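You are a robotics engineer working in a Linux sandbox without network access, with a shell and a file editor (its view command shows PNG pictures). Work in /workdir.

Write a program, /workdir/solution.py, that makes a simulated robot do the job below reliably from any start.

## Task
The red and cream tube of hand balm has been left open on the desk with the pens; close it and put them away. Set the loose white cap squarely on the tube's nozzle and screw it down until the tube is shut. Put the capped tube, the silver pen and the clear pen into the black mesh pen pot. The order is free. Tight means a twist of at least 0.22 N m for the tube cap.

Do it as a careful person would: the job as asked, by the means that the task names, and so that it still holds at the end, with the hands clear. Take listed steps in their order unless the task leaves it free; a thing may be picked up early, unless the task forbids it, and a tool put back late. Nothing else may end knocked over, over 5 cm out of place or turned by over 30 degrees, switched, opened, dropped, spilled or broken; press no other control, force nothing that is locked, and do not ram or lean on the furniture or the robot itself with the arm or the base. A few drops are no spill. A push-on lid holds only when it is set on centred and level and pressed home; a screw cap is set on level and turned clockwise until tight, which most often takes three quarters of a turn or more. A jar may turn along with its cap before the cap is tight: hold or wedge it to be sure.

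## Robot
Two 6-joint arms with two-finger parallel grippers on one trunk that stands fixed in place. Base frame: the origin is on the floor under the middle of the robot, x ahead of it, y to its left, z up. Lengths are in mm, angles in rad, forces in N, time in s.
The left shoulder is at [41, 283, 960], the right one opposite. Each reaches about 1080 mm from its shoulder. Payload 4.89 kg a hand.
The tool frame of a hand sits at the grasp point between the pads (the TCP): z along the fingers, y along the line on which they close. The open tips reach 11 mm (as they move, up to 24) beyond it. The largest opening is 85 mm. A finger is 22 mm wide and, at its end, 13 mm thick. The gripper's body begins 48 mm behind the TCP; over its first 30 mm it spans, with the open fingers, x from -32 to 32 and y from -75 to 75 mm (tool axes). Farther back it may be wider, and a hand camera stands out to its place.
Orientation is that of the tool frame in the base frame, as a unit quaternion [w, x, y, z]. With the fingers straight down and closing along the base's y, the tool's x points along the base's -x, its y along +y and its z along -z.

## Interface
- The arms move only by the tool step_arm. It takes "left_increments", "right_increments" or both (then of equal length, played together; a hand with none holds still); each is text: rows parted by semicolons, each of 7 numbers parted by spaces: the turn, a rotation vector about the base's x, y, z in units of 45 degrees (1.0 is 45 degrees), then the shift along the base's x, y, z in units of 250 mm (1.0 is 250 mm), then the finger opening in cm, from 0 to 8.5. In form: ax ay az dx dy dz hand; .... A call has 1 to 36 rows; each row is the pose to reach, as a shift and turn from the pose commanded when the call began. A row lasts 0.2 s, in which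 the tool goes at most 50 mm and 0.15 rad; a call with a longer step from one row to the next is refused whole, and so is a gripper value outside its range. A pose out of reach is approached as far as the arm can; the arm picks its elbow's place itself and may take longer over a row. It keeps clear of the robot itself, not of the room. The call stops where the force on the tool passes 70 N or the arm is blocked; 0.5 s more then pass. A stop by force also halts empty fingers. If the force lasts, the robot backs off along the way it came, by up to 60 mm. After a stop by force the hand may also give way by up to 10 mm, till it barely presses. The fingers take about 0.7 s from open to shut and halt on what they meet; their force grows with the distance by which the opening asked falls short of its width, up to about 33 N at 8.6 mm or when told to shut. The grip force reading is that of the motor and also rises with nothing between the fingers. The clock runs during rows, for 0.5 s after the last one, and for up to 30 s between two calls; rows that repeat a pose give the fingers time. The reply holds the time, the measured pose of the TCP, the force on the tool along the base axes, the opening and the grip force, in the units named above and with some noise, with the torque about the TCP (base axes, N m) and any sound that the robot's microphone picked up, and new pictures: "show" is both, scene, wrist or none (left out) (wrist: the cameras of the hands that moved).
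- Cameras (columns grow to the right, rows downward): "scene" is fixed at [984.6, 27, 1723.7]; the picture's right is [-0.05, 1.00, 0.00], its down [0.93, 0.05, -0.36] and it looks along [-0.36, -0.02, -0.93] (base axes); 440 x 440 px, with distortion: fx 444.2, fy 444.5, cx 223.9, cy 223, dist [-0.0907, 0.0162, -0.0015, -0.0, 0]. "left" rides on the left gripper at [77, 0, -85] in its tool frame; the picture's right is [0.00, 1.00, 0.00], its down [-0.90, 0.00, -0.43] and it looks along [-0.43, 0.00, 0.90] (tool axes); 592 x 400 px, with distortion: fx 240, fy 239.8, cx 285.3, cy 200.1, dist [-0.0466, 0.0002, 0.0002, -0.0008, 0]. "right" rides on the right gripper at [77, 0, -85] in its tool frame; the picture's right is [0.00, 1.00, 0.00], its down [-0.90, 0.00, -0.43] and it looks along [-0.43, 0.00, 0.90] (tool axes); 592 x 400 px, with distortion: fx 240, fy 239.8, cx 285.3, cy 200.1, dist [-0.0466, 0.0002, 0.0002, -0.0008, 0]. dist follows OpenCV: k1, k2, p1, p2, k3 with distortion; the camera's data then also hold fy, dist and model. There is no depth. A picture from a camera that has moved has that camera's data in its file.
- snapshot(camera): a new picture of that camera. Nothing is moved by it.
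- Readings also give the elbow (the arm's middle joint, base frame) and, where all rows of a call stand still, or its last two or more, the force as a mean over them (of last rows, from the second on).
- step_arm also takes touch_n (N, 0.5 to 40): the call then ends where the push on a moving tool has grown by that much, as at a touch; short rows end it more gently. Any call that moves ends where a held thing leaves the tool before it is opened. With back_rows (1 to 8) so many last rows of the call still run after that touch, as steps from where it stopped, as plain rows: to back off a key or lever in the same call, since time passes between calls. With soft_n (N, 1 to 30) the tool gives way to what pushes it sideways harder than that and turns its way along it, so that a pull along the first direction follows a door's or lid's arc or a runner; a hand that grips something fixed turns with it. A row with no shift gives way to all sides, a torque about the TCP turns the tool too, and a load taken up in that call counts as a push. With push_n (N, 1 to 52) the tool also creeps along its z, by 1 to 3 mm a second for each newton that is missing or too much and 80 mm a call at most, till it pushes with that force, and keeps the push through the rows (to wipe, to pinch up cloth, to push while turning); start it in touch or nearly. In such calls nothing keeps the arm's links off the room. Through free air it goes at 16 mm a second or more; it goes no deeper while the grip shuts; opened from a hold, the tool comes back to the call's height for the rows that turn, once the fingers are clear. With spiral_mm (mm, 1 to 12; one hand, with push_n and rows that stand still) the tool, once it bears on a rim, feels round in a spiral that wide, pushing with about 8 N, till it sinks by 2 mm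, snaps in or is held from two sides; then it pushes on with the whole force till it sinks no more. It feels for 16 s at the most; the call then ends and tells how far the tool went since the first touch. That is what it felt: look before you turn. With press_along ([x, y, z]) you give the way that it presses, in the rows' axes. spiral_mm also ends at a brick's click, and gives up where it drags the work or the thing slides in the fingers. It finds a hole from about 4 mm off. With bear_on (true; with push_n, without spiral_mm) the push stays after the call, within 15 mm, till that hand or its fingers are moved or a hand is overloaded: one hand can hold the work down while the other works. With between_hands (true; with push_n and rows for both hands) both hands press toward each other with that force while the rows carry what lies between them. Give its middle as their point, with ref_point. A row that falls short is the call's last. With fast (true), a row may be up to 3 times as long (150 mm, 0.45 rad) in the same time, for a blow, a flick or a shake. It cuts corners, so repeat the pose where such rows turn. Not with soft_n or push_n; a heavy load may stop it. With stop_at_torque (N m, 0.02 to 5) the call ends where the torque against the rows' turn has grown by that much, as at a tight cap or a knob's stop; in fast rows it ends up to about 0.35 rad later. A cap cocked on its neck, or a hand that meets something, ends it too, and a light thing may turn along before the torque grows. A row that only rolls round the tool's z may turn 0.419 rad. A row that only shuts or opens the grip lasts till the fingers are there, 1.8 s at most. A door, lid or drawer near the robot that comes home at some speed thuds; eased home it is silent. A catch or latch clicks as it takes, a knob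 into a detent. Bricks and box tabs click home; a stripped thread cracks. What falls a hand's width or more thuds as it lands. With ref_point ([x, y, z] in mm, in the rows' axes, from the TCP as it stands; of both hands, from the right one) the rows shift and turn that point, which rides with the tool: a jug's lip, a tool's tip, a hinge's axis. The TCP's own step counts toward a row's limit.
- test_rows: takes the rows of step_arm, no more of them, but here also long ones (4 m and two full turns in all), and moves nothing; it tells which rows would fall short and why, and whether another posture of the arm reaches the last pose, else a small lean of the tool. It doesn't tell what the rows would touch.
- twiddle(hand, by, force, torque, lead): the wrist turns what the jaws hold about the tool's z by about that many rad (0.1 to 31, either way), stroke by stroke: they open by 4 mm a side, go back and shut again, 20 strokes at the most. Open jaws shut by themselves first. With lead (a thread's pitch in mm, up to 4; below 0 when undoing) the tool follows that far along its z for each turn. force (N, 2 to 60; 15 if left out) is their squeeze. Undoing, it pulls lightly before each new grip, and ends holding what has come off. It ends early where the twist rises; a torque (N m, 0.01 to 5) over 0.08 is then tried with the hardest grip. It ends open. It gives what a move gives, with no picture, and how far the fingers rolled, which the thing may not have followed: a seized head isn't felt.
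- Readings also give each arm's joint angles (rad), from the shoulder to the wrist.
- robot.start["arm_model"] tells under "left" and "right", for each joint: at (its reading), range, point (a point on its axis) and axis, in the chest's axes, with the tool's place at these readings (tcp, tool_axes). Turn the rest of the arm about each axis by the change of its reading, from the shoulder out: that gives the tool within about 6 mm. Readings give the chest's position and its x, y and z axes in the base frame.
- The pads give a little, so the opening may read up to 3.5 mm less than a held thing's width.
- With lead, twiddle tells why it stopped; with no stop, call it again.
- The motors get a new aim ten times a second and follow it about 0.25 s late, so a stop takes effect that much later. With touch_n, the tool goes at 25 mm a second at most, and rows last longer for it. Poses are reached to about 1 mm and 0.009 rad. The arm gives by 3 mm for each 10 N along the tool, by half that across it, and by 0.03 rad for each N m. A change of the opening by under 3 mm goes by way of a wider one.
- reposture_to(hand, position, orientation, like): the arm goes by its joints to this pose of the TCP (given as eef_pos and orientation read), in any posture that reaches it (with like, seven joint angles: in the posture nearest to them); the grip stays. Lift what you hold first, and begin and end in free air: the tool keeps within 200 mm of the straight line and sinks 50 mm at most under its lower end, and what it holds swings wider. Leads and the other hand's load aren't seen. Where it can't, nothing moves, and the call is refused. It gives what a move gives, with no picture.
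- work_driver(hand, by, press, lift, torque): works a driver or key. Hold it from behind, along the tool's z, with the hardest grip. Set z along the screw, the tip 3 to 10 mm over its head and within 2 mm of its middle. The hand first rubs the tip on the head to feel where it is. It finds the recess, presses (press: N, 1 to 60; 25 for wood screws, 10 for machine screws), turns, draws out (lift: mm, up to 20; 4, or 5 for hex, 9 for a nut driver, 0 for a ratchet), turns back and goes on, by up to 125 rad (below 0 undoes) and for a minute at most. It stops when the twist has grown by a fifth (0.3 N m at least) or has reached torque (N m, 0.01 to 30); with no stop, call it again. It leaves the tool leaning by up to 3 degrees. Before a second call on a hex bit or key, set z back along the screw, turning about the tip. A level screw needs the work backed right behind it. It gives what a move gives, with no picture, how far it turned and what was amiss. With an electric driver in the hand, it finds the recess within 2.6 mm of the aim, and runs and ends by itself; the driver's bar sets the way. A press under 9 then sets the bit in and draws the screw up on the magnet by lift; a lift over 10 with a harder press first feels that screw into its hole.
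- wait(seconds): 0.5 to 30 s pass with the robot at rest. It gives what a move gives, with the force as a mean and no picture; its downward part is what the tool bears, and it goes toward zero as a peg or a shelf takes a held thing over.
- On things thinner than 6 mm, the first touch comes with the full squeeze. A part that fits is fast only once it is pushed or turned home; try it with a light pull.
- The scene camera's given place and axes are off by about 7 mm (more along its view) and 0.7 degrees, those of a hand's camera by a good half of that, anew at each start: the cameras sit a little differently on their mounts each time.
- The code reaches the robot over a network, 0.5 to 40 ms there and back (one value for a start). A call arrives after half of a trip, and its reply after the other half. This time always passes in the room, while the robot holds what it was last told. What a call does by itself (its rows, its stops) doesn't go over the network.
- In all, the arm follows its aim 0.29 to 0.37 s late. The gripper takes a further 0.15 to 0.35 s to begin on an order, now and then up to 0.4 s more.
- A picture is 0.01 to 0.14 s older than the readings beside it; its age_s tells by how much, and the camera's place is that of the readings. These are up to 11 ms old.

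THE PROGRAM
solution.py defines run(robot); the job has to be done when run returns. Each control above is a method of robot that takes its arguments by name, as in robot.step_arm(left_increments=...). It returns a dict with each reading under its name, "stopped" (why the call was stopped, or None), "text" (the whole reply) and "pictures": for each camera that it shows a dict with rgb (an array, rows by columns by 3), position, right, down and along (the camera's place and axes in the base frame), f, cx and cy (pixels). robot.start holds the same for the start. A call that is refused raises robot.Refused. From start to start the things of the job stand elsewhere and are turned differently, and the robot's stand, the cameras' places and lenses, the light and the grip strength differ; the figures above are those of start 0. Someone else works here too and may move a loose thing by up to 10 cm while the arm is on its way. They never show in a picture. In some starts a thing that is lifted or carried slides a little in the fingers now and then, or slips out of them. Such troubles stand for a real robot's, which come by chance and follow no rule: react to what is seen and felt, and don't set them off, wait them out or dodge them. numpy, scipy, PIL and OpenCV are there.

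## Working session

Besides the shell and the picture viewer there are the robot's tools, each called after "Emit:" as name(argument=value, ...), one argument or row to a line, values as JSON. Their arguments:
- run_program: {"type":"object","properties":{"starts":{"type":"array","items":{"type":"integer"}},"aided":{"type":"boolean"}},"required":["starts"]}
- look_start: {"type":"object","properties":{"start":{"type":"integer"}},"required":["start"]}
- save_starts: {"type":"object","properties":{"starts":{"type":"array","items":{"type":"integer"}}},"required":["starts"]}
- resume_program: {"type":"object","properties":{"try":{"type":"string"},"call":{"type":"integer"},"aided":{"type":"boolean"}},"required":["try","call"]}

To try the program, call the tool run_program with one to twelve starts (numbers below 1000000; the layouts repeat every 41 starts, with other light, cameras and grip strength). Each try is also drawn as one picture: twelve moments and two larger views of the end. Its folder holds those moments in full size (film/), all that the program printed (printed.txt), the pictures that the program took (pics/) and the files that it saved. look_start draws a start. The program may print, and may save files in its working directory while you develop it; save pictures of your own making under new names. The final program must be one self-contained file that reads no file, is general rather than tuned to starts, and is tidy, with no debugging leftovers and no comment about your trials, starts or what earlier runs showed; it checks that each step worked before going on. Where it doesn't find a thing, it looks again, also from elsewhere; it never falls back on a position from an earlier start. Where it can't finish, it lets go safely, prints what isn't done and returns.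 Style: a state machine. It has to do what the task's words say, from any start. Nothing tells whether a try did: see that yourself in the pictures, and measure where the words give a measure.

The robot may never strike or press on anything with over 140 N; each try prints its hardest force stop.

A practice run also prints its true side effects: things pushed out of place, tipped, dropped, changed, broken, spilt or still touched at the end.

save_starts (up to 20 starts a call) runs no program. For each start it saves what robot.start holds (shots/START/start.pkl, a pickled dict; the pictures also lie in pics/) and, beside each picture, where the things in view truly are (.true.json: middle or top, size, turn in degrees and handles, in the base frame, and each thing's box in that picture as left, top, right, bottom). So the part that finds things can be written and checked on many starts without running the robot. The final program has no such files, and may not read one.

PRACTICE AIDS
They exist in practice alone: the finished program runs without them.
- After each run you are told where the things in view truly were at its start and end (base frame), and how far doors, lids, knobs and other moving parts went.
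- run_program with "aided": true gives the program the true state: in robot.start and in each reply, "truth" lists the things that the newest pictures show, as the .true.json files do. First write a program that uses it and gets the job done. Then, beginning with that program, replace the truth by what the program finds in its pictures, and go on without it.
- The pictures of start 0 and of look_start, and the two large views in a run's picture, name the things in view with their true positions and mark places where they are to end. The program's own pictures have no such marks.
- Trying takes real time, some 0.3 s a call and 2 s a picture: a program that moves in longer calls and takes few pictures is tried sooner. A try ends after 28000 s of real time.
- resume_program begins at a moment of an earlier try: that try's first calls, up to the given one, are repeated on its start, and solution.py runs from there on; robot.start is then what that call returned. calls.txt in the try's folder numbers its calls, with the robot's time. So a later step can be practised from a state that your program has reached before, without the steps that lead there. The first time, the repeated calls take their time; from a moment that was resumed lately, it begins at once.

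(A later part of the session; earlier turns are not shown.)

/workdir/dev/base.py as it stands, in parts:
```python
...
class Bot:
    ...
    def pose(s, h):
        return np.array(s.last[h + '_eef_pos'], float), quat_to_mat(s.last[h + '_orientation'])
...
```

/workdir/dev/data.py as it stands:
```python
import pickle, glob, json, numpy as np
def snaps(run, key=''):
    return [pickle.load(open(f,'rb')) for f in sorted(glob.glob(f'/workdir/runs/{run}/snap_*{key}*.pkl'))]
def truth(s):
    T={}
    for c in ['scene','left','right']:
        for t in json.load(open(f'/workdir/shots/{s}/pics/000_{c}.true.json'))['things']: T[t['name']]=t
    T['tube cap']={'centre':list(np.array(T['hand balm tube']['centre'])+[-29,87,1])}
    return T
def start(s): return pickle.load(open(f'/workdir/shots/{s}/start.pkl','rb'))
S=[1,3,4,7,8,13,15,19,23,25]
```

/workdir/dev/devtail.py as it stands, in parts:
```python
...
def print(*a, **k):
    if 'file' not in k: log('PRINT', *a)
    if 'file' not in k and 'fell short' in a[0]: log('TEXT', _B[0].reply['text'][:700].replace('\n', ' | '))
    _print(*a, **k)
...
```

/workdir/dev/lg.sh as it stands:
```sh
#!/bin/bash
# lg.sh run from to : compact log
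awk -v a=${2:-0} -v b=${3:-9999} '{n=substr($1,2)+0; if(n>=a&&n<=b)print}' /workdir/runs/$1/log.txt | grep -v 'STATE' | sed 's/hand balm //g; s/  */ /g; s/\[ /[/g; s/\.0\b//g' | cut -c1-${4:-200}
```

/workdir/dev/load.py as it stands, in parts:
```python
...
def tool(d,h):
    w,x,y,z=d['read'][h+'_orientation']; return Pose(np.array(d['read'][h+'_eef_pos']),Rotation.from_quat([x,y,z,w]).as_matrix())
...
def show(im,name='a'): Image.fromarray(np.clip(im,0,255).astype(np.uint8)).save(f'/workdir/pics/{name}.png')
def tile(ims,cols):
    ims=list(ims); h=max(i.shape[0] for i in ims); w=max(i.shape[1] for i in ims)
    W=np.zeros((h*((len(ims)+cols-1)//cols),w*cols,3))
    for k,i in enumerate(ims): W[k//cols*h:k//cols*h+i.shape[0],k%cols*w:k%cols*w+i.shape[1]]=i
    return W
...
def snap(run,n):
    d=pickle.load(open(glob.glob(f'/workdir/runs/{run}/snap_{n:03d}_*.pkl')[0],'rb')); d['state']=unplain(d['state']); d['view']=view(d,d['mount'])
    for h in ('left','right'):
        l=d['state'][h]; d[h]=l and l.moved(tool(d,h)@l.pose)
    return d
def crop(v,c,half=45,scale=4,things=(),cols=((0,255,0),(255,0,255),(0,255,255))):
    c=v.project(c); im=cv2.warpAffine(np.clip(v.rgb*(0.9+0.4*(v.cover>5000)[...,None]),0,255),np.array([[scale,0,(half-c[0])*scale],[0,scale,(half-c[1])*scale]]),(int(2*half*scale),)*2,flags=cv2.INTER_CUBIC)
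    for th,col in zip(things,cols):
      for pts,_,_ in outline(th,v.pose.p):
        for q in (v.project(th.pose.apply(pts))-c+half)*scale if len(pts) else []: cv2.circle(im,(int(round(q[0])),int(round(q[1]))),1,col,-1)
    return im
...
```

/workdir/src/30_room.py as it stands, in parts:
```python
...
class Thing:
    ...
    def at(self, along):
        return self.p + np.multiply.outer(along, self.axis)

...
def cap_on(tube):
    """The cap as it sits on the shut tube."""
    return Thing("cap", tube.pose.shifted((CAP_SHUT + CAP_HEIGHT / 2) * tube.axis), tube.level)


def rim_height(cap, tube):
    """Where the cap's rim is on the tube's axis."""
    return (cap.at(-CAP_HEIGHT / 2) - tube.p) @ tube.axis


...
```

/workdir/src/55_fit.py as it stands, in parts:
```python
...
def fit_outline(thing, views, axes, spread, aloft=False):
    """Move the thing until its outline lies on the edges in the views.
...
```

Emit:
run_program(
  starts=[5,6,10,11,12,14],
  aided=true,
)

```text
start 5: the program ran to its end; ended at 781 s after 384 calls; force stops 0; side effects: none; picture: runs/026_start5/film.png
truly, at the start (base frame, mm): hand balm tube middle [799.0, 93.0, 759.0], turned -1.0 degrees; pen pot middle [747.0, -43.0, 802.0], turned 46.0 degrees; silver pen middle [873.0, -105.0, 758.0], turned 75.0 degrees; clear pen middle [947.0, 39.0, 758.0], turned 130.0 degrees
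truly, at the end (base frame, mm): hand balm tube middle [764.0, -53.0, 799.0], turned 62.0 degrees; pen pot middle [753.0, -46.0, 802.0], turned 44.0 degrees; silver pen middle [746.0, -20.0, 825.0], turned 110.0 degrees; clear pen middle [758.0, -35.0, 821.0], turned 29.0 degrees
truly, parts that move: volume knob turns from 0 (shut) to 270 (open) degrees: 0 at the start, 0 to 0 on the way, 0 at the end; mic gain knob turns from 0 (shut) to 270 (open) degrees: 0 at the start, 0 to 0 on the way, 0 at the end; line gain knob turns from 0 (shut) to 270 (open) degrees: 0 at the start, 0 to 0 on the way, 0 at the end; monitor screen turns from 0 (shut) to 16 (open) degrees: -0 at the start, -0 to -0 on the way, -0 at the end; mouse click button slides from 0 (shut) to 1 (open) mm: -0 at the start, -0 to -0 on the way, -0 at the end; monitor dimmer button slides from 0 (shut) to 2 (open) mm: -0 at the start, -0 to -0 on the way, -0 at the end; laptop second ctrl key slides from 0 (shut) to 1 (open) mm: -0 at the start, -0 to -0 on the way, -0 at the end; silver pen button slides from 0 (shut) to 4 (open) mm: -0 at the start, -0 to -0 on the way, -0 at the end
Setback: the right hand was stopped: stopped in row 12 (right hand): the held thing left the tool; the commanded pose is now the measured one.
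Setback: the left hand was stopped: stopped in row 7 (left hand): the held thing left the tool; the commanded pose is now the measured one.
Setback: the left hand was stopped: stopped in row 22 (left hand): the held thing left the tool; the commanded pose is now the measured one.
Setback: a close look shows no pen where one seemed to be.
Done: the shut tube and both pens are in the pot.

start 6: the program ran to its end; ended at 528 s after 224 calls; force stops 0; side effects: none; picture: runs/026_start6/film.png
truly, at the start (base frame, mm): hand balm tube middle [849.0, 143.0, 759.0], turned -1.0 degrees; pen pot middle [779.0, -111.0, 802.0], turned -100.0 degrees; silver pen middle [883.0, -59.0, 758.0], turned -106.0 degrees; clear pen middle [978.0, 65.0, 758.0], turned 99.0 degrees; bench side speaker level knob middle [961.0, -412.0, 970.0], turned to 135.0 degrees (shut 0.0, open 270.0); tube cap middle [820.0, 230.0, 760.0], turned -90.0 degrees; bench side speaker power button middle [1022.0, -271.0, 968.0], slid to -0.0 (shut 0.0, open 2.0); grey laptop lid middle [857.0, -400.0, 770.0], turned to -0.0 degrees (shut 0.0, open 105.0); grey laptop middle [858.0, -401.0, 759.0], turned -147.0 degrees; laptop space key middle [840.0, 567.0, 766.0], slid to -0.0 (shut 0.0, open 1.0); laptop alt key middle [795.0, 618.0, 766.0], slid to -0.0 (shut 0.0, open 1.0); laptop second alt key middle [887.0, 515.0, 766.0], slid to -0.0 (shut 0.0, open 1.0); laptop sys key middle [780.0, 636.0, 766.0], slid to -0.0 (shut 0.0, open 1.0); black laptop middle [852.0, 565.0, 759.0], turned -48.0 degrees; laptop fn key middle [906.0, 494.0, 766.0], slid to -0.0 (shut 0.0, open 1.0); laptop letter b key middle [851.0, 583.0, 766.0], slid to -0.0 (shut 0.0, open 1.0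)
truly, at the end (base frame, mm): hand balm tube middle [796.0, -111.0, 799.0], turned 76.0 degrees; pen pot middle [779.0, -111.0, 802.0], turned -100.0 degrees; silver pen middle [789.0, -134.0, 824.0], turned -55.0 degrees; clear pen middle [773.0, -85.0, 830.0], turned 100.0 degrees
truly, parts that move: bench side speaker level knob turns from 0 (shut) to 270 (open) degrees: 135 at the start, 135 to 135 on the way, 135 at the end; bench side speaker power button slides from 0 (shut) to 2 (open) mm: -0 at the start, -0 to -0 on the way, -0 at the end; grey laptop lid turns from 0 (shut) to 105 (open) degrees: -0 at the start, -0 to -0 on the way, -0 at the end; laptop space key slides from 0 (shut) to 1 (open) mm: -0 at the start, -0 to -0 on the way, -0 at the end; laptop alt key slides from 0 (shut) to 1 (open) mm: -0 at the start, -0 to -0 on the way, -0 at the end; laptop second alt key slides from 0 (shut) to 1 (open) mm: -0 at the start, -0 to -0 on the way, -0 at the end; laptop sys key slides from 0 (shut) to 1 (open) mm: -0 at the start, -0 to -0 on the way, -0 at the end; laptop fn key slides from 0 (shut) to 1 (open) mm: -0 at the start, -0 to -0 on the way, -0 at the end
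Done: the shut tube and both pens are in the pot.

start 10: the program ran to its end; ended at 627 s after 295 calls; force stops 0; side effects: none; picture: runs/026_start10/film.png
truly, at the start (base frame, mm): hand balm tube middle [849.0, 93.0, 759.0], turned -1.0 degrees; pen pot middle [813.0, -131.0, 802.0], turned 139.0 degrees; silver pen middle [933.0, -94.0, 758.0], turned -121.0 degrees; clear pen middle [979.0, -7.0, 758.0], turned -3.0 degrees; tube cap middle [820.0, 180.0, 760.0], turned -90.0 degrees
truly, at the end (base frame, mm): hand balm tube middle [830.0, -141.0, 799.0], turned 56.0 degrees; pen pot middle [815.0, -132.0, 802.0], turned 141.0 degrees; silver pen middle [806.0, -108.0, 824.0], turned 109.0 degrees; clear pen middle [815.0, -158.0, 830.0], turned -78.0 degrees
truly, parts that move: volume knob turns from 0 (shut) to 270 (open) degrees: 0 at the start, 0 to 0 on the way, 0 at the end; mic gain knob turns from 0 (shut) to 270 (open) degrees: 0 at the start, 0 to 0 on the way, 0 at the end; line gain knob turns from 0 (shut) to 270 (open) degrees: 0 at the start, 0 to 0 on the way, 0 at the end; monitor screen turns from 0 (shut) to 16 (open) degrees: -0 at the start, -0 to -0 on the way, -0 at the end; mouse click button slides from 0 (shut) to 1 (open) mm: -0 at the start, -0 to -0 on the way, -0 at the end; monitor dimmer button slides from 0 (shut) to 2 (open) mm: -0 at the start, -0 to -0 on the way, -0 at the end; monitor brighter button slides from 0 (shut) to 2 (open) mm: -0 at the start, -0 to -0 on the way, -0 at the end; laptop second ctrl key slides from 0 (shut) to 1 (open) mm: -0 at the start, -0 to -0 on the way, -0 at the end
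Setback: a close look shows no pen where one seemed to be.
Done: the shut tube and both pens are in the pot.

start 11: the program ran to its end; ended at 548 s after 259 calls; force stops 0; side effects: none; picture: runs/026_start11/film.png
truly, at the start (base frame, mm): hand balm tube middle [899.0, 93.0, 759.0], turned -1.0 degrees; pen pot middle [792.0, -50.0, 802.0], turned -118.0 degrees; silver pen middle [921.0, -142.0, 758.0], turned 99.0 degrees; clear pen middle [982.0, 106.0, 758.0], turned 118.0 degrees
truly, at the end (base frame, mm): hand balm tube middle [804.0, -64.0, 799.0], turned 40.0 degrees; pen pot middle [794.0, -52.0, 802.0], turned -119.0 degrees; silver pen middle [818.0, -47.0, 824.0], turned -3.0 degrees; clear pen middle [807.0, -28.0, 830.0], turned 48.0 degrees
truly, parts that move: volume knob turns from 0 (shut) to 270 (open) degrees: 0 at the start, 0 to 0 on the way, 0 at the end; mic gain knob turns from 0 (shut) to 270 (open) degrees: 0 at the start, 0 to 0 on the way, 0 at the end; line gain knob turns from 0 (shut) to 270 (open) degrees: 0 at the start, 0 to 0 on the way, 0 at the end; monitor screen turns from 0 (shut) to 16 (open) degrees: -0 at the start, -0 to -0 on the way, -0 at the end; mouse click button slides from 0 (shut) to 1 (open) mm: -0 at the start, -0 to -0 on the way, -0 at the end; silver pen button slides from 0 (shut) to 4 (open) mm: -0 at the start, -0 to -0 on the way, -0 at the end; monitor dimmer button slides from 0 (shut) to 2 (open) mm: -0 at the start, -0 to -0 on the way, -0 at the end; clear pen button slides from 0 (shut) to 4 (open) mm: -0 at the start, -0 to -0 on the way, -0 at the end
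Setback: the pen is no longer where it was.
Done: the shut tube and both pens are in the pot.

start 12: the program ran to its end; ended at 643 s after 310 calls; force stops 0; side effects: none; picture: runs/026_start12/film.png
truly, at the start (base frame, mm): hand balm tube middle [799.0, 143.0, 759.0], turned -1.0 degrees; pen pot middle [745.0, -83.0, 802.0], turned -13.0 degrees; silver pen middle [864.0, -92.0, 758.0], turned 91.0 degrees; clear pen middle [957.0, 32.0, 758.0], turned 67.0 degrees
truly, at the end (base frame, mm): hand balm tube middle [760.0, -97.0, 799.0], turned 56.0 degrees; pen pot middle [748.0, -85.0, 802.0], turned -15.0 degrees; silver pen middle [751.0, -59.0, 825.0], turned 73.0 degrees; clear pen middle [771.0, -73.0, 830.0], turned 20.0 degrees; tube cap middle [766.0, -101.0, 852.0], turned -2.0 degrees
truly, parts that move: volume knob turns from 0 (shut) to 270 (open) degrees: 0 at the start, 0 to 0 on the way, 0 at the end; mic gain knob turns from 0 (shut) to 270 (open) degrees: 0 at the start, 0 to 0 on the way, 0 at the end; line gain knob turns from 0 (shut) to 270 (open) degrees: 0 at the start, 0 to 0 on the way, 0 at the end; monitor screen turns from 0 (shut) to 16 (open) degrees: -0 at the start, -0 to -0 on the way, -0 at the end; bench side speaker power button slides from 0 (shut) to 2 (open) mm: -0 at the start, -0 to -0 on the way, -0 at the end; mouse click button slides from 0 (shut) to 1 (open) mm: -0 at the start, -0 to -0 on the way, -0 at the end; monitor brighter button slides from 0 (shut) to 2 (open) mm: -0 at the start, -0 to -0 on the way, -0 at the end; monitor power button slides from 0 (shut) to 2 (open) mm: -0 at the start, -0 to -0 on the way, -0 at the end
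Setback: the pen is no longer where it was.
Setback: a close look shows no pen where one seemed to be.
Done: the shut tube and both pens are in the pot.

start 14: the program ran to its end; ended at 602 s after 284 calls; force stops 0; side effects: none; picture: runs/026_start14/film.png
truly, at the start (base frame, mm): hand balm tube middle [849.0, 93.0, 759.0], turned -1.0 degrees; pen pot middle [818.0, -85.0, 802.0], turned -86.0 degrees; silver pen middle [956.0, -158.0, 758.0], turned 96.0 degrees; clear pen middle [979.0, 43.0, 758.0], turned -149.0 degrees; tube cap middle [820.0, 180.0, 760.0], turned -90.0 degrees
truly, at the end (base frame, mm): hand balm tube middle [837.0, -88.0, 799.0], turned 60.0 degrees; pen pot middle [818.0, -85.0, 802.0], turned -86.0 degrees; silver pen middle [817.0, -59.0, 825.0], turned 90.0 degrees; clear pen middle [823.0, -113.0, 831.0], turned -78.0 degrees
truly, parts that move: volume knob turns from 0 (shut) to 270 (open) degrees: 0 at the start, 0 to 0 on the way, 0 at the end; mic gain knob turns from 0 (shut) to 270 (open) degrees: 0 at the start, 0 to 0 on the way, 0 at the end; line gain knob turns from 0 (shut) to 270 (open) degrees: 0 at the start, 0 to 0 on the way, 0 at the end; monitor screen turns from 0 (shut) to 16 (open) degrees: -0 at the start, -0 to -0 on the way, -0 at the end; mouse click button slides from 0 (shut) to 1 (open) mm: -0 at the start, -0 to -0 on the way, -0 at the end; monitor dimmer button slides from 0 (shut) to 2 (open) mm: -0 at the start, -0 to -0 on the way, -0 at the end; monitor brighter button slides from 0 (shut) to 2 (open) mm: -0 at the start, -0 to -0 on the way, -0 at the end; monitor power button slides from 0 (shut) to 2 (open) mm: -0 at the start, -0 to -0 on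 the way, -0 at the end
Setback: the left hand was stopped: stopped in row 7 (left hand): the held thing left the tool; the commanded pose is now the measured one.
Setback: a close look shows no pen where one seemed to be.
Done: the shut tube and both pens are in the pot.
```

```bash
cd /workdir/dev; python3 slips.py 026
```

```text
026_start14 193 real pen ax -149/90 edge 275 high 50 -> d[-1.  0.] z758 t0
026_start5 76 real tube ax -90/82 edge 231 high 51 -> d[20. 16.] z759 t82
026_start5 76 real cap ax -101/9 edge 194 high 52 -> d[-41. 104.] z760 t0
026_start5 124 real tube ax -90/82 edge 251 high 51 -> d[-8.  7.] z759 t82
026_start5 163 real tube ax -104/11 edge 134 high 68 -> d[-6. -1.] z759 t82
```

```bash
cd /workdir/dev; for s in 5 10 12 14 11; do echo == $s; ./lg.sh 026_start$s 0 999 330 | grep -B4 "PRINT Setback: \(a close\|the pen\)" | grep -v "pen None" | sed 's/<pot[^>]*>//; s/<tube[^>]*>//; s/<cap[^>]*>//' | grep "seen\|again\|PRINT" | cut -c1-220; done
```

```text
== 5
[350 704s] seen  <pen [951.6 -204.1 759.9] ax 76/90 s 0.37 L153> []
[358 719s] PRINT Setback: a close look shows no pen where one seemed to be.
== 10
[259 545s] seen  <pen [999.6 -207.1 760.3] ax 76/90 s 0.38 L153> []
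[268 563s] PRINT Setback: a close look shows no pen where one seemed to be.
== 12
[131 275s] seen  <pen [954.2 25.1 757.2] ax 68/90 s 0.45 L153> <pen [863.5 -85.7 757.2] ax 92/90 s 0.44 L153> []
[139 294s] again <pen [864.6 -89. 757.2] ax 91/90 s 1.00 L149> <pen [869.1 -88.9 757.2] ax 91/90 s 0.00 L149>
[139 294s] PRINT Setback: the pen is no longer where it was.
[272 556s] seen  <pen [951.7 -153.1 760.2] ax 76/90 s 0.39 L153> []
[281 577s] PRINT Setback: a close look shows no pen where one seemed to be.
== 14
[247 515s] seen  <pen [1000.3 -204.7 760.5] ax 76/90 s 0.41 L153> []
[256 534s] PRINT Setback: a close look shows no pen where one seemed to be.
== 11
[154 325s] seen  <pen [981. 106.8 757.1] ax 116/90 s 0.45 L153> <pen [900.1 -167. 757.1] ax 104/90 s 0.44 L153> []
[159 335s] again <pen [903.4 -171.4 757.1] ax 105/90 s 1.00 L148> <pen [908.2 -170.1 757.1] ax 108/90 s 0.00 L148>
[159 335s] PRINT Setback: the pen is no longer where it was.
```

```bash
cd /workdir/dev; cat > t59.py <<'E'
from load import *
for run,ns in (('026_start12',(131,134,139)),('026_start11',(154,159))):
    for f in sorted(glob.glob(f'/workdir/runs/{run}/snap_*')):
        n=int(f.split('snap_')[1][:3])
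        if ns[0]<=n<=ns[-1]+8: print(run,n,[(t['centre'],t['yaw']) for t in snap(run,n)['truth'] if t['name']=='silver pen'])
E
python3 t59.py; python3 rep.py 026_start5 | cut -c1-170 | head -70
```

```text
026_start12 131 [([864.0, -92.0, 758.0], 91.0)]
026_start12 134 [([864.0, -92.0, 758.0], 91.0)]
026_start12 139 [([808.0, -166.0, 758.0], 82.0)]
026_start12 146 [([808.0, -166.0, 758.0], 82.0)]
026_start11 154 [([905.0, -175.0, 758.0], 105.0)]
026_start11 157 [([905.0, -175.0, 758.0], 105.0)]
026_start11 159 [([1000.0, -165.0, 758.0], 127.0)]
026_start11 165 [([1000.0, -165.0, 758.0], 127.0)]
1 s tube@[799  93 759]y-1t82; pot@[747 -43 802]y46t0; silver@[ 873 -105  758]y75t0; clear@[947  39 758]y130t0
5 l cap@[770 180 760]y-90t0
48 s cap@[730 179 760]y-90t0
67 r tube in left err[-1.4 -0.7 -0.7] tilt 82/82
89 s tube@[905 268 759]y0t82
91 l cap@[807 130 760]y-124t0
112 l cap@[804 105 760]y-124t0
130 s tube@[897 274 759]y-3t82
150 r tube in left err[-1.1  0.2 -0.9] tilt 82/82
175 s tube@[783 133 759]y-12t82
178 l cap@[844  53 760]y146t0
193 r tube in left err[-3.1 -0.1 -0.8] tilt 83/82
209 r tube in left err[-2.6 -0.2 -1.1] tilt 12/11; cap in right err[-1.  -0.5 -0.6] tilt 10/11
210 l tube in left err[-2.6 -0.2 -1.1] tilt 12/11; cap in right err[-1.  -0.5 -0.6] tilt 10/11
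213 l tube in left err[-0.2  0.1 -2.4] tilt 12/11; cap in right err[-1.5 -0.4 -1.4] tilt 11/10
214 r tube in left err[-0.2  0.1 -2.4] tilt 12/11; cap in right err[-1.5 -0.4 -1.4] tilt 11/10
219 l tube in left err[-0.2  0.  -2.3] tilt 11/10; cap in right err[-0.6 -0.5 -0.5] tilt 11/10
224 l tube in left err[-0.2  0.1 -2.2] tilt 11/10; cap@[808  76 870]y149t11
225 r tube in left err[-0.2  0.1 -2.2] tilt 11/10
235 l tube in left err[-1.   0.6  0.4] tilt 10/10; tube in right err[0.4 1.6 1. ] tilt 10/10; cap@[810  83 887]y-121t10
245 s tube in right err[ 0.6 -0.2  1. ] tilt 12/12; cap@[764 -50 962]y-140t12
246 l tube in right err[ 0.6 -0.2  1. ] tilt 12/12
247 r tube in right err[ 0.6 -0.2  1. ] tilt 12/12
253 s tube@[758 -49 799]y70t12
256 r cap@[769 -52 851]y-140t12
278 s silver@[879 -99 758]y90t0
297 s silver in left err[ 2.  -0.8  0.4] tilt 82/11
298 l silver in left err[ 2.  -0.8  0.4] tilt 82/11
299 r silver in left err[ 2.  -0.8  0.4] tilt 82/11
306 s silver@[739 -19 824]y112t83
326 s clear in left err[ 2.8 -0.7  0.7] tilt 80/11
327 l clear in left err[ 2.8 -0.7  0.7] tilt 80/11
328 r clear in left err[ 2.8 -0.7  0.7] tilt 80/11
334 s tube@[764 -53 799]y62t11; pot@[753 -46 802]y44t0; silver@[746 -20 825]y110t85; clear@[758 -35 821]y29t56
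337 r cap@[773 -58 851]y-148t11
```

```bash
cd /workdir/runs; for r in 01[6-9]* 02*; do [ -f $r/log.txt ] && grep -h "\] rim \|\] twiddle\|\] set " $r/log.txt | awk -v r=$r 'BEGIN{printf "%s:", substr(r,2,2) substr(r,10)} $3=="rim"{printf " RIM %s s%s %s%s%s;", $4,$5,$6,$7,$8} $3=="set"{printf " %s%.1f", substr($4,1,1),$5} $3=="twiddle"{for(i=4;i<=NF;i++) if($i ~ /^-?[0-9]+\.[0-9]+$/){printf " tw%s%s", ($5=="twist"?"":"!"),$i; break}} END{print ""}'; done | cut -c1-200
```

```text
162: T49.8 tw5.66 tw0.21
163: T50.1 tw5.85 tw!0.27
1666: T49.9 tw5.85 tw0.23
167: T48.4 tw5.64 tw0.09
168: F46.5 F46.9 F47.6 F46.4 F47.3 F46.6 F46.8
169: F49.1 T48.7 tw5.64 tw0.12
170:
171:
1716:
179:
180:
181:
1827:
1850:
192: T49.4 tw5.66 RIM 45.52 s0.96 [-0.30.253.; tw0.14
193: T49.9 tw5.85 RIM 47.02 s0.85 [-0.84.154.5]; tw!0.28
1966: T49.5 tw5.85 RIM 46.04 s0.89 [-0.41.753.5]; tw0.02
198: T50.1 tw5.79 RIM 45.47 s0.87 [-0.80.153.; tw0.12
202: T49.5 tw5.66 RIM 45.40 s0.96 [-0.40.152.9]; tw0.02
2021: T49.1 tw5.88 RIM 45.07 s0.95 [-0.70.252.6]; tw0.02 RIM 46.55 s0.94 [-0.83.454.; tw0.02 RIM 46.79 s0.91 [-1.4.54.3]; tw0.02
2022: T49.9 tw5.83 RIM 45.78 s0.91 [-0.8-0.253.3]; tw0.14 tw0.02 RIM 46.24 s0.89 [-0.81.553.7]; tw0.14
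2025: T50.3 tw5.81 RIM 45.56 s0.80 [-0.70.53.1]; tw!0.29
210: T49.9 tw5.67 RIM 47.05 s0.91 [-0.54.54.6]; tw0.14
211: T49.5 tw5.67 RIM 45.40 s0.94 [-0.1-0.52.9]; tw0.45 tw0.02 RIM 45.49 s0.95 [0.30.1; tw0.75
2116: T49.5 tw5.57 RIM 45.53 s0.92 [-0.2-0.153.; tw0.14 tw0.02 RIM 45.29 s0.92 [0.-0.; tw0.45 tw0.02 RIM 45.39 s0.89 [-0.2-0.152.9]; tw0.45
2127: F49.9 T49.8 tw5.57 RIM 45.73 s0.88 [-0.60.353.2]; tw3.86 tw0.02 RIM 45.59 s0.89 [-0.60.153.1]; tw0.59 tw0.02 RIM 45.48 s0.90 [-0.80.353.; tw3.96
2341:
2342:
2357:
240: T50.5 tw5.67 RIM 47.16 s0.92 [-0.23.854.7]; tw0.16
2557: T50.3 tw5.55 RIM 45.75 s0.92 [-0.3-0.53.3]; tw0.00
2610: T50.4 tw5.71 RIM 46.85 s0.96 [0.13.3; tw0.02
2611: F48.8 T48.7 tw5.55 RIM 45.02 s0.87 [-0.6-0.252.5]; tw0.14
2612: T48.8 tw5.69 RIM 45.22 s0.90 [-0.7-0.152.7]; tw0.02
2614: T50.2 tw5.62 RIM 47.02 s0.92 [-0.73.754.5]; tw0.12
265: T49.7 tw5.71 RIM 45.40 s0.89 [-0.5-0.152.9]; tw0.16
266: T50.0 tw5.71 RIM 45.58 s0.89 [-0.10.153.1]; tw!7.00 tw2.83
```

```bash
cd /workdir/dev; grep -h "twiddle" ../runs/026_start6/log.txt ../runs/020_start25/log.txt ../runs/019_start3/log.txt | grep -v "call tw" | cut -c1-260; grep -h "\] rim" ../runs/024_start0/log.txt ../runs/026_start14/log.txt ../runs/026_start10/log.txt; cat exp1.py; cat > t60.py <<'E'
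from load import *
def log(*a): pass
ims=[]
for run in ('024_start0','026_start14','026_start10'):
    n=int([l for l in open(f'/workdir/runs/{run}/log.txt') if '] rim' in l][0].split()[0][1:])
    L,R=snap(run,n-1),snap(run,n); views=[L['view'],R['view']]
    tube=fit_outline(R['left'],views,tool(R,'left').R,[5,1,4,2,6,2],aloft=True)
    cap=fit_outline(cap_on(tube),views,tube.pose.R,[1.5,1.5,3,0,0,0],True)
    T={t['name']:t['centre'] for t in L['truth']+R['truth']}
    print(run,'tube err',tube.p-T['hand balm tube'],'cap err',cap.p-T['tube cap'],'nominal',cap_on(tube).p-T['tube cap'],[round(fit_outline(cap_on(tube),[v],tube.pose.R,[.01,.01,3,0,0,0],True).score,2) for v in views])
    for v in views: ims.append(crop(v,tube.at(35),half=70,scale=3,things=[cap,tube]))
show(tile(ims[0::2]+ims[1::2],3))
E
python3 t60.py
```

```text
[93 198s] twiddle the twist at the wrist rose to the torque asked for 5.71 4 27.80 hand balm tube:[838.0, 87.0, 819.0]t15 tube cap:[835.0, 73.0, 871.0]t15
[106 261s] twiddle  7.00 6 14.80 hand balm tube:[840.0, 93.0, 836.0]t14 tube cap:[838.0, 80.0, 888.0]t14
[107 290s] twiddle the twist at the wrist rose to the torque asked for 2.83 4 14.80 hand balm tube:[840.0, 93.0, 837.0]t16 tube cap:[837.0, 79.0, 889.0]t16
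[97 229s] twiddle the twist at the wrist rose to the torque asked for 5.81 4 28.50 hand balm tube:[891.0, 89.0, 818.0]t22 tube cap:[887.0, 69.0, 868.0]t22
[111 280s] twiddle it turns too hard, or the strokes slip, at about 0.29 N m 3.68 4 14.60 hand balm tube:[891.0, 93.0, 836.0]t21 tube cap:[891.0, 75.0, 886.0]t21
[187 396s] twiddle the twist at the wrist rose to the torque asked for 5.85 4 28.10 hand balm tube:[891.0, 88.0, 817.0]t22 tube cap:[889.0, 68.0, 867.0]t22
[202 449s] twiddle it turns too hard, or the strokes slip, at about 0.28 N m 4.14 4 14.60 hand balm tube:[892.0, 92.0, 837.0]t23 tube cap:[890.0, 70.0, 886.0]t23
[106 937s] rim 47.16 0.92 [-0.2  3.8 54.7]
[102 220s] rim 47.02 0.92 [-0.7  3.7 54.5]
[99 208s] rim 46.85 0.96 [ 0.1  3.3 54.3]
def _exp(self):
    room, P = self.room, self.planner
    for step in range(4):
        cap = room.find('cap')[0]
        if not cap.lies:
            new = standing('cap', cap.p, room.desk, -Z); room.update(cap, new); cap = new
        plan = P.shifting(cap, lambda c: any(P.righting_grasps(c)), True)
        log('EXP', step, cap, plan and plan[0].pose, plan and plan[1].pose)
        if not plan: break
        try:
            self.pick(plan[0], cap); self.set_down(plan[1])
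        except Setback as e:
            log('SETBACK', e); self.back_off(); self.send_home(); self.body.view('scene'); break
        cap = room.find('cap')[0]
        for way in (-Z, unit([1, 1, -1.4]), unit([1, -1, -1.4])):
            st = next(P.lookouts(cap.p, 170, [cap.p], way)); self.clear_for(st.arm); st.arm.go(st.pose); self.body.view(st.arm.name)
            log('VIEW', cap, truth(self.body))
        self.send_home(); self.body.view('scene')
Job.choose = _exp
024_start0 tube err [-0.1  -2.   -1.26] cap err [-0.67 -0.34 -0.39] nominal [-0.96 -3.83 -2.26] [0.93, 0.54]
026_start14 tube err [-0.04 -1.34 -2.32] cap err [ 0.59  0.28 -0.78] nominal [ 0.37 -2.94 -2.8 ] [0.93, 0.61]
026_start10 tube err [-0.78 -2.27 -1.83] cap err [-0.3  -1.44 -0.03] nominal [-1.24 -4.17 -1.86] [0.99, 0.79]
```

View /workdir/pics/a.png

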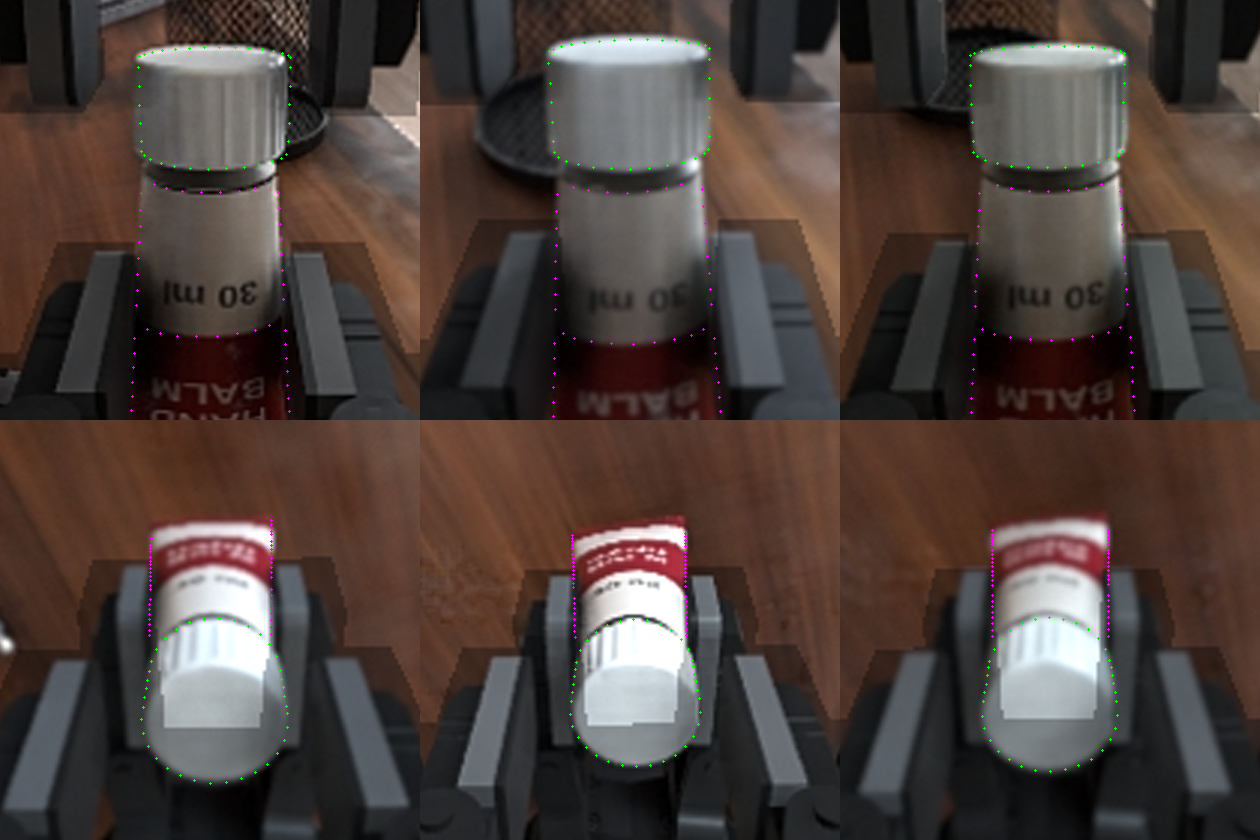

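```bash
cd /workdir/dev; cat > t61.py <<'E'
from load import *
def log(*a): pass
for run in sorted(glob.glob('/workdir/runs/0[12][0-9]_*')):
    if not glob.glob(run+'/log.txt'): continue
    name=run.split('/')[-1]; out=[]
    for l in open(run+'/log.txt'):
        if '] rim' not in l: continue
        n=int(l.split()[0][1:]); L,R=snap(name,n-1),snap(name,n); views=[L['view'],R['view']]
        tube=fit_outline(R['left'],views,tool(R,'left').R,[5,1,4,2,6,2],aloft=True)
        cap=fit_outline(cap_on(tube),views[:1],tube.pose.R,[1.5,0,3,0,0,0],True)
        out.append(f"{rim_height(cap,tube):.1f} s{cap.score:.2f}")
        # the same before screwing (cap resting on the thread)
    if out:
        try:
            k=int([l for l in open(run+'/log.txt') if 'STATE screw' in l][0].split()[0][1:])+1; d=snap(name,k)
            tube=fit_outline(d['left'],[d['view']],tool(d,'left').R,[5,1,4,2,6,2],aloft=True)
            cap=fit_outline(cap_on(tube),[d['view']],tube.pose.R,[1.5,0,3,0,0,0],True); out.append(f"| set on: {rim_height(cap,tube):.1f} s{cap.score:.2f}")
        except Exception as e: out.append(str(e))
        print(name,*out)
E
python3 t61.py; sed -n 103,108p ../runs/026_start6/calls.txt
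cat > ../solution.py <<'E'
import re
def run(robot):
    for force in (40, 40):
        r = robot.twiddle(hand="right", by=7.0, force=force, torque=0.31, lead=3.2)
        print(force, r["t"], r["stopped"], r.get("fingers rolled"), r.get("strokes"), r["left_gripper_width"], [l for l in r["text"].split("\n") if "heard" in l])
E
```

```text
019_start2 45.5 s0.94 | set on: 49.6 s0.88
019_start3 46.6 s0.83 | set on: 49.4 s0.87
019_start66 45.8 s0.97 | set on: 49.7 s0.97
019_start8 45.6 s0.95 | set on: 49.7 s0.89
020_start2 45.4 s0.95 | set on: 49.7 s0.90
020_start21 45.1 s0.94 46.0 s0.90 46.2 s0.91 | set on: 49.8 s0.96
020_start22 45.9 s0.89 46.1 s0.87 | set on: 49.9 s0.81
020_start25 45.7 s0.97 | set on: 49.8 s0.88
021_start0 46.3 s0.93 | set on: 49.9 s0.77
021_start1 45.4 s0.91 45.4 s0.89 | set on: 49.8 s0.93
021_start16 45.6 s0.94 45.3 s0.97 45.4 s0.95 | set on: 49.6 s0.93
021_start27 45.7 s0.87 45.5 s0.89 45.4 s0.92 | set on: 50.1 s0.93
024_start0 46.6 s0.92 | set on: 49.3 s0.85
025_start57 45.8 s0.95 | set on: 49.7 s0.97
026_start10 46.4 s0.95 | set on: 49.9 s0.96
026_start11 45.1 s0.89 | set on: 49.5 s0.92
026_start12 45.3 s0.83 | set on: 49.5 s0.84
026_start14 46.6 s0.91 | set on: 49.7 s0.88
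026_start5 45.5 s0.84 | set on: 49.4 s0.92
026_start6 45.6 s0.86 | set on: 49.5 s0.95
103 216.5 s step_arm
104 218.3 s step_arm
105 218.3 s snapshot
106 261.0 s twiddle
107 289.6 s twiddle
108 291.8 s step_arm
```

Emit:
resume_program(
  try="026_start6",
  call=105,
)

```text
start 6: the program ran to its end; ended at 244 s after 2 calls; force stops 0; side effects: balm is still touched; picture: runs/027_start6/film.png
truly, at the start (base frame, mm): hand balm tube middle [849.0, 143.0, 759.0], turned -1.0 degrees; pen pot middle [779.0, -111.0, 802.0], turned -100.0 degrees; silver pen middle [883.0, -59.0, 758.0], turned -106.0 degrees; clear pen middle [978.0, 65.0, 758.0], turned 99.0 degrees; bench side speaker level knob middle [961.0, -412.0, 970.0], turned to 135.0 degrees (shut 0.0, open 270.0); tube cap middle [820.0, 230.0, 760.0], turned -90.0 degrees; bench side speaker power button middle [1022.0, -271.0, 968.0], slid to -0.0 (shut 0.0, open 2.0); grey laptop lid middle [857.0, -400.0, 770.0], turned to -0.0 degrees (shut 0.0, open 105.0); grey laptop middle [858.0, -401.0, 759.0], turned -147.0 degrees; laptop space key middle [840.0, 567.0, 766.0], slid to -0.0 (shut 0.0, open 1.0); laptop alt key middle [795.0, 618.0, 766.0], slid to -0.0 (shut 0.0, open 1.0); laptop second alt key middle [887.0, 515.0, 766.0], slid to -0.0 (shut 0.0, open 1.0); laptop sys key middle [780.0, 636.0, 766.0], slid to -0.0 (shut 0.0, open 1.0); black laptop middle [852.0, 565.0, 759.0], turned -48.0 degrees; laptop fn key middle [906.0, 494.0, 766.0], slid to -0.0 (shut 0.0, open 1.0); laptop letter b key middle [851.0, 583.0, 766.0], slid to -0.0 (shut 0.0, open 1.0)
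truly, at the end (base frame, mm): hand balm tube middle [840.0, 94.0, 839.0], turned 74.0 degrees; pen pot middle [779.0, -111.0, 802.0], turned -100.0 degrees; silver pen middle [883.0, -59.0, 758.0], turned -106.0 degrees; clear pen middle [978.0, 65.0, 758.0], turned 99.0 degrees; tube cap middle [838.0, 79.0, 890.0], turned 20.0 degrees; silver pen button middle [862.0, -128.0, 758.0], slid to -0.0 (shut 0.0, open 4.0); sticky note pad middle [1046.0, 218.0, 757.0], turned -87.0 degrees; volume knob middle [1096.0, 77.0, 778.0], turned to 0.0 degrees (shut 0.0, open 270.0); phantom power button middle [1100.0, 27.0, 776.0], slid to -0.0 (shut 0.0, open 2.0); mic gain knob middle [1095.0, 7.0, 780.0], turned to 0.0 degrees (shut 0.0, open 270.0); line gain knob middle [1094.0, -38.0, 780.0], turned to 0.0 degrees (shut 0.0, open 270.0); usb adapter middle [1137.0, 104.0, 918.0], turned -98.0 degrees; jack adapter middle [1139.0, 177.0, 919.0], turned -40.0 degrees; audio interface middle [1152.0, 10.0, 777.0], turned -92.0 degrees; cable clip middle [1122.0, 264.0, 905.0], turned -65.0 degrees; mouse click button middle [1098.0, -130.0, 780.0], slid to -0.0 (shut 0.0, open 1.0)
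truly, parts that move: bench side speaker level knob turns from 0 (shut) to 270 (open) degrees: 135 at the start, 135 to 135 on the way, 135 at the end; bench side speaker power button slides from 0 (shut) to 2 (open) mm: -0 at the start, -0 to -0 on the way, -0 at the end; grey laptop lid turns from 0 (shut) to 105 (open) degrees: -0 at the start, -0 to -0 on the way, -0 at the end; laptop space key slides from 0 (shut) to 1 (open) mm: -0 at the start, -0 to -0 on the way, -0 at the end; laptop alt key slides from 0 (shut) to 1 (open) mm: -0 at the start, -0 to -0 on the way, -0 at the end; laptop second alt key slides from 0 (shut) to 1 (open) mm: -0 at the start, -0 to -0 on the way, -0 at the end; laptop sys key slides from 0 (shut) to 1 (open) mm: -0 at the start, -0 to -0 on the way, -0 at the end; laptop fn key slides from 0 (shut) to 1 (open) mm: -0 at the start, -0 to -0 on the way, -0 at the end
40 230.1 the twist at the wrist rose to the torque asked for 0.157 2 14.8 []
40 243.6 the twist at the wrist rose to the torque asked for 0.157 2 14.8 []
```

```bash
cd /workdir; ls; wc -l src/*.py; cat build.sh
```

```text
build.sh
dev
pics
runs
shots
solution.py
src
src_bak_1507
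start0
summ.py
   124 src/00_head.py
   151 src/10_view.py
   199 src/30_room.py
   105 src/40_arm.py
   244 src/45_move.py
   200 src/50_find.py
   224 src/55_fit.py
   357 src/60_plan.py
   562 src/70_job.py
  2166 total
#!/bin/bash
# ./build.sh dev [experiment] | final
cd /workdir
if [ "$1" = final ]; then cat src/[0-9]*.py | grep -v '#DEV' > solution.py; else cat src/[0-9]*.py dev/devtail.py ${2:+dev/$2.py} > solution.py; fi
python3 -c "import ast;ast.parse(open('/workdir/solution.py').read())" && wc -l solution.py
```

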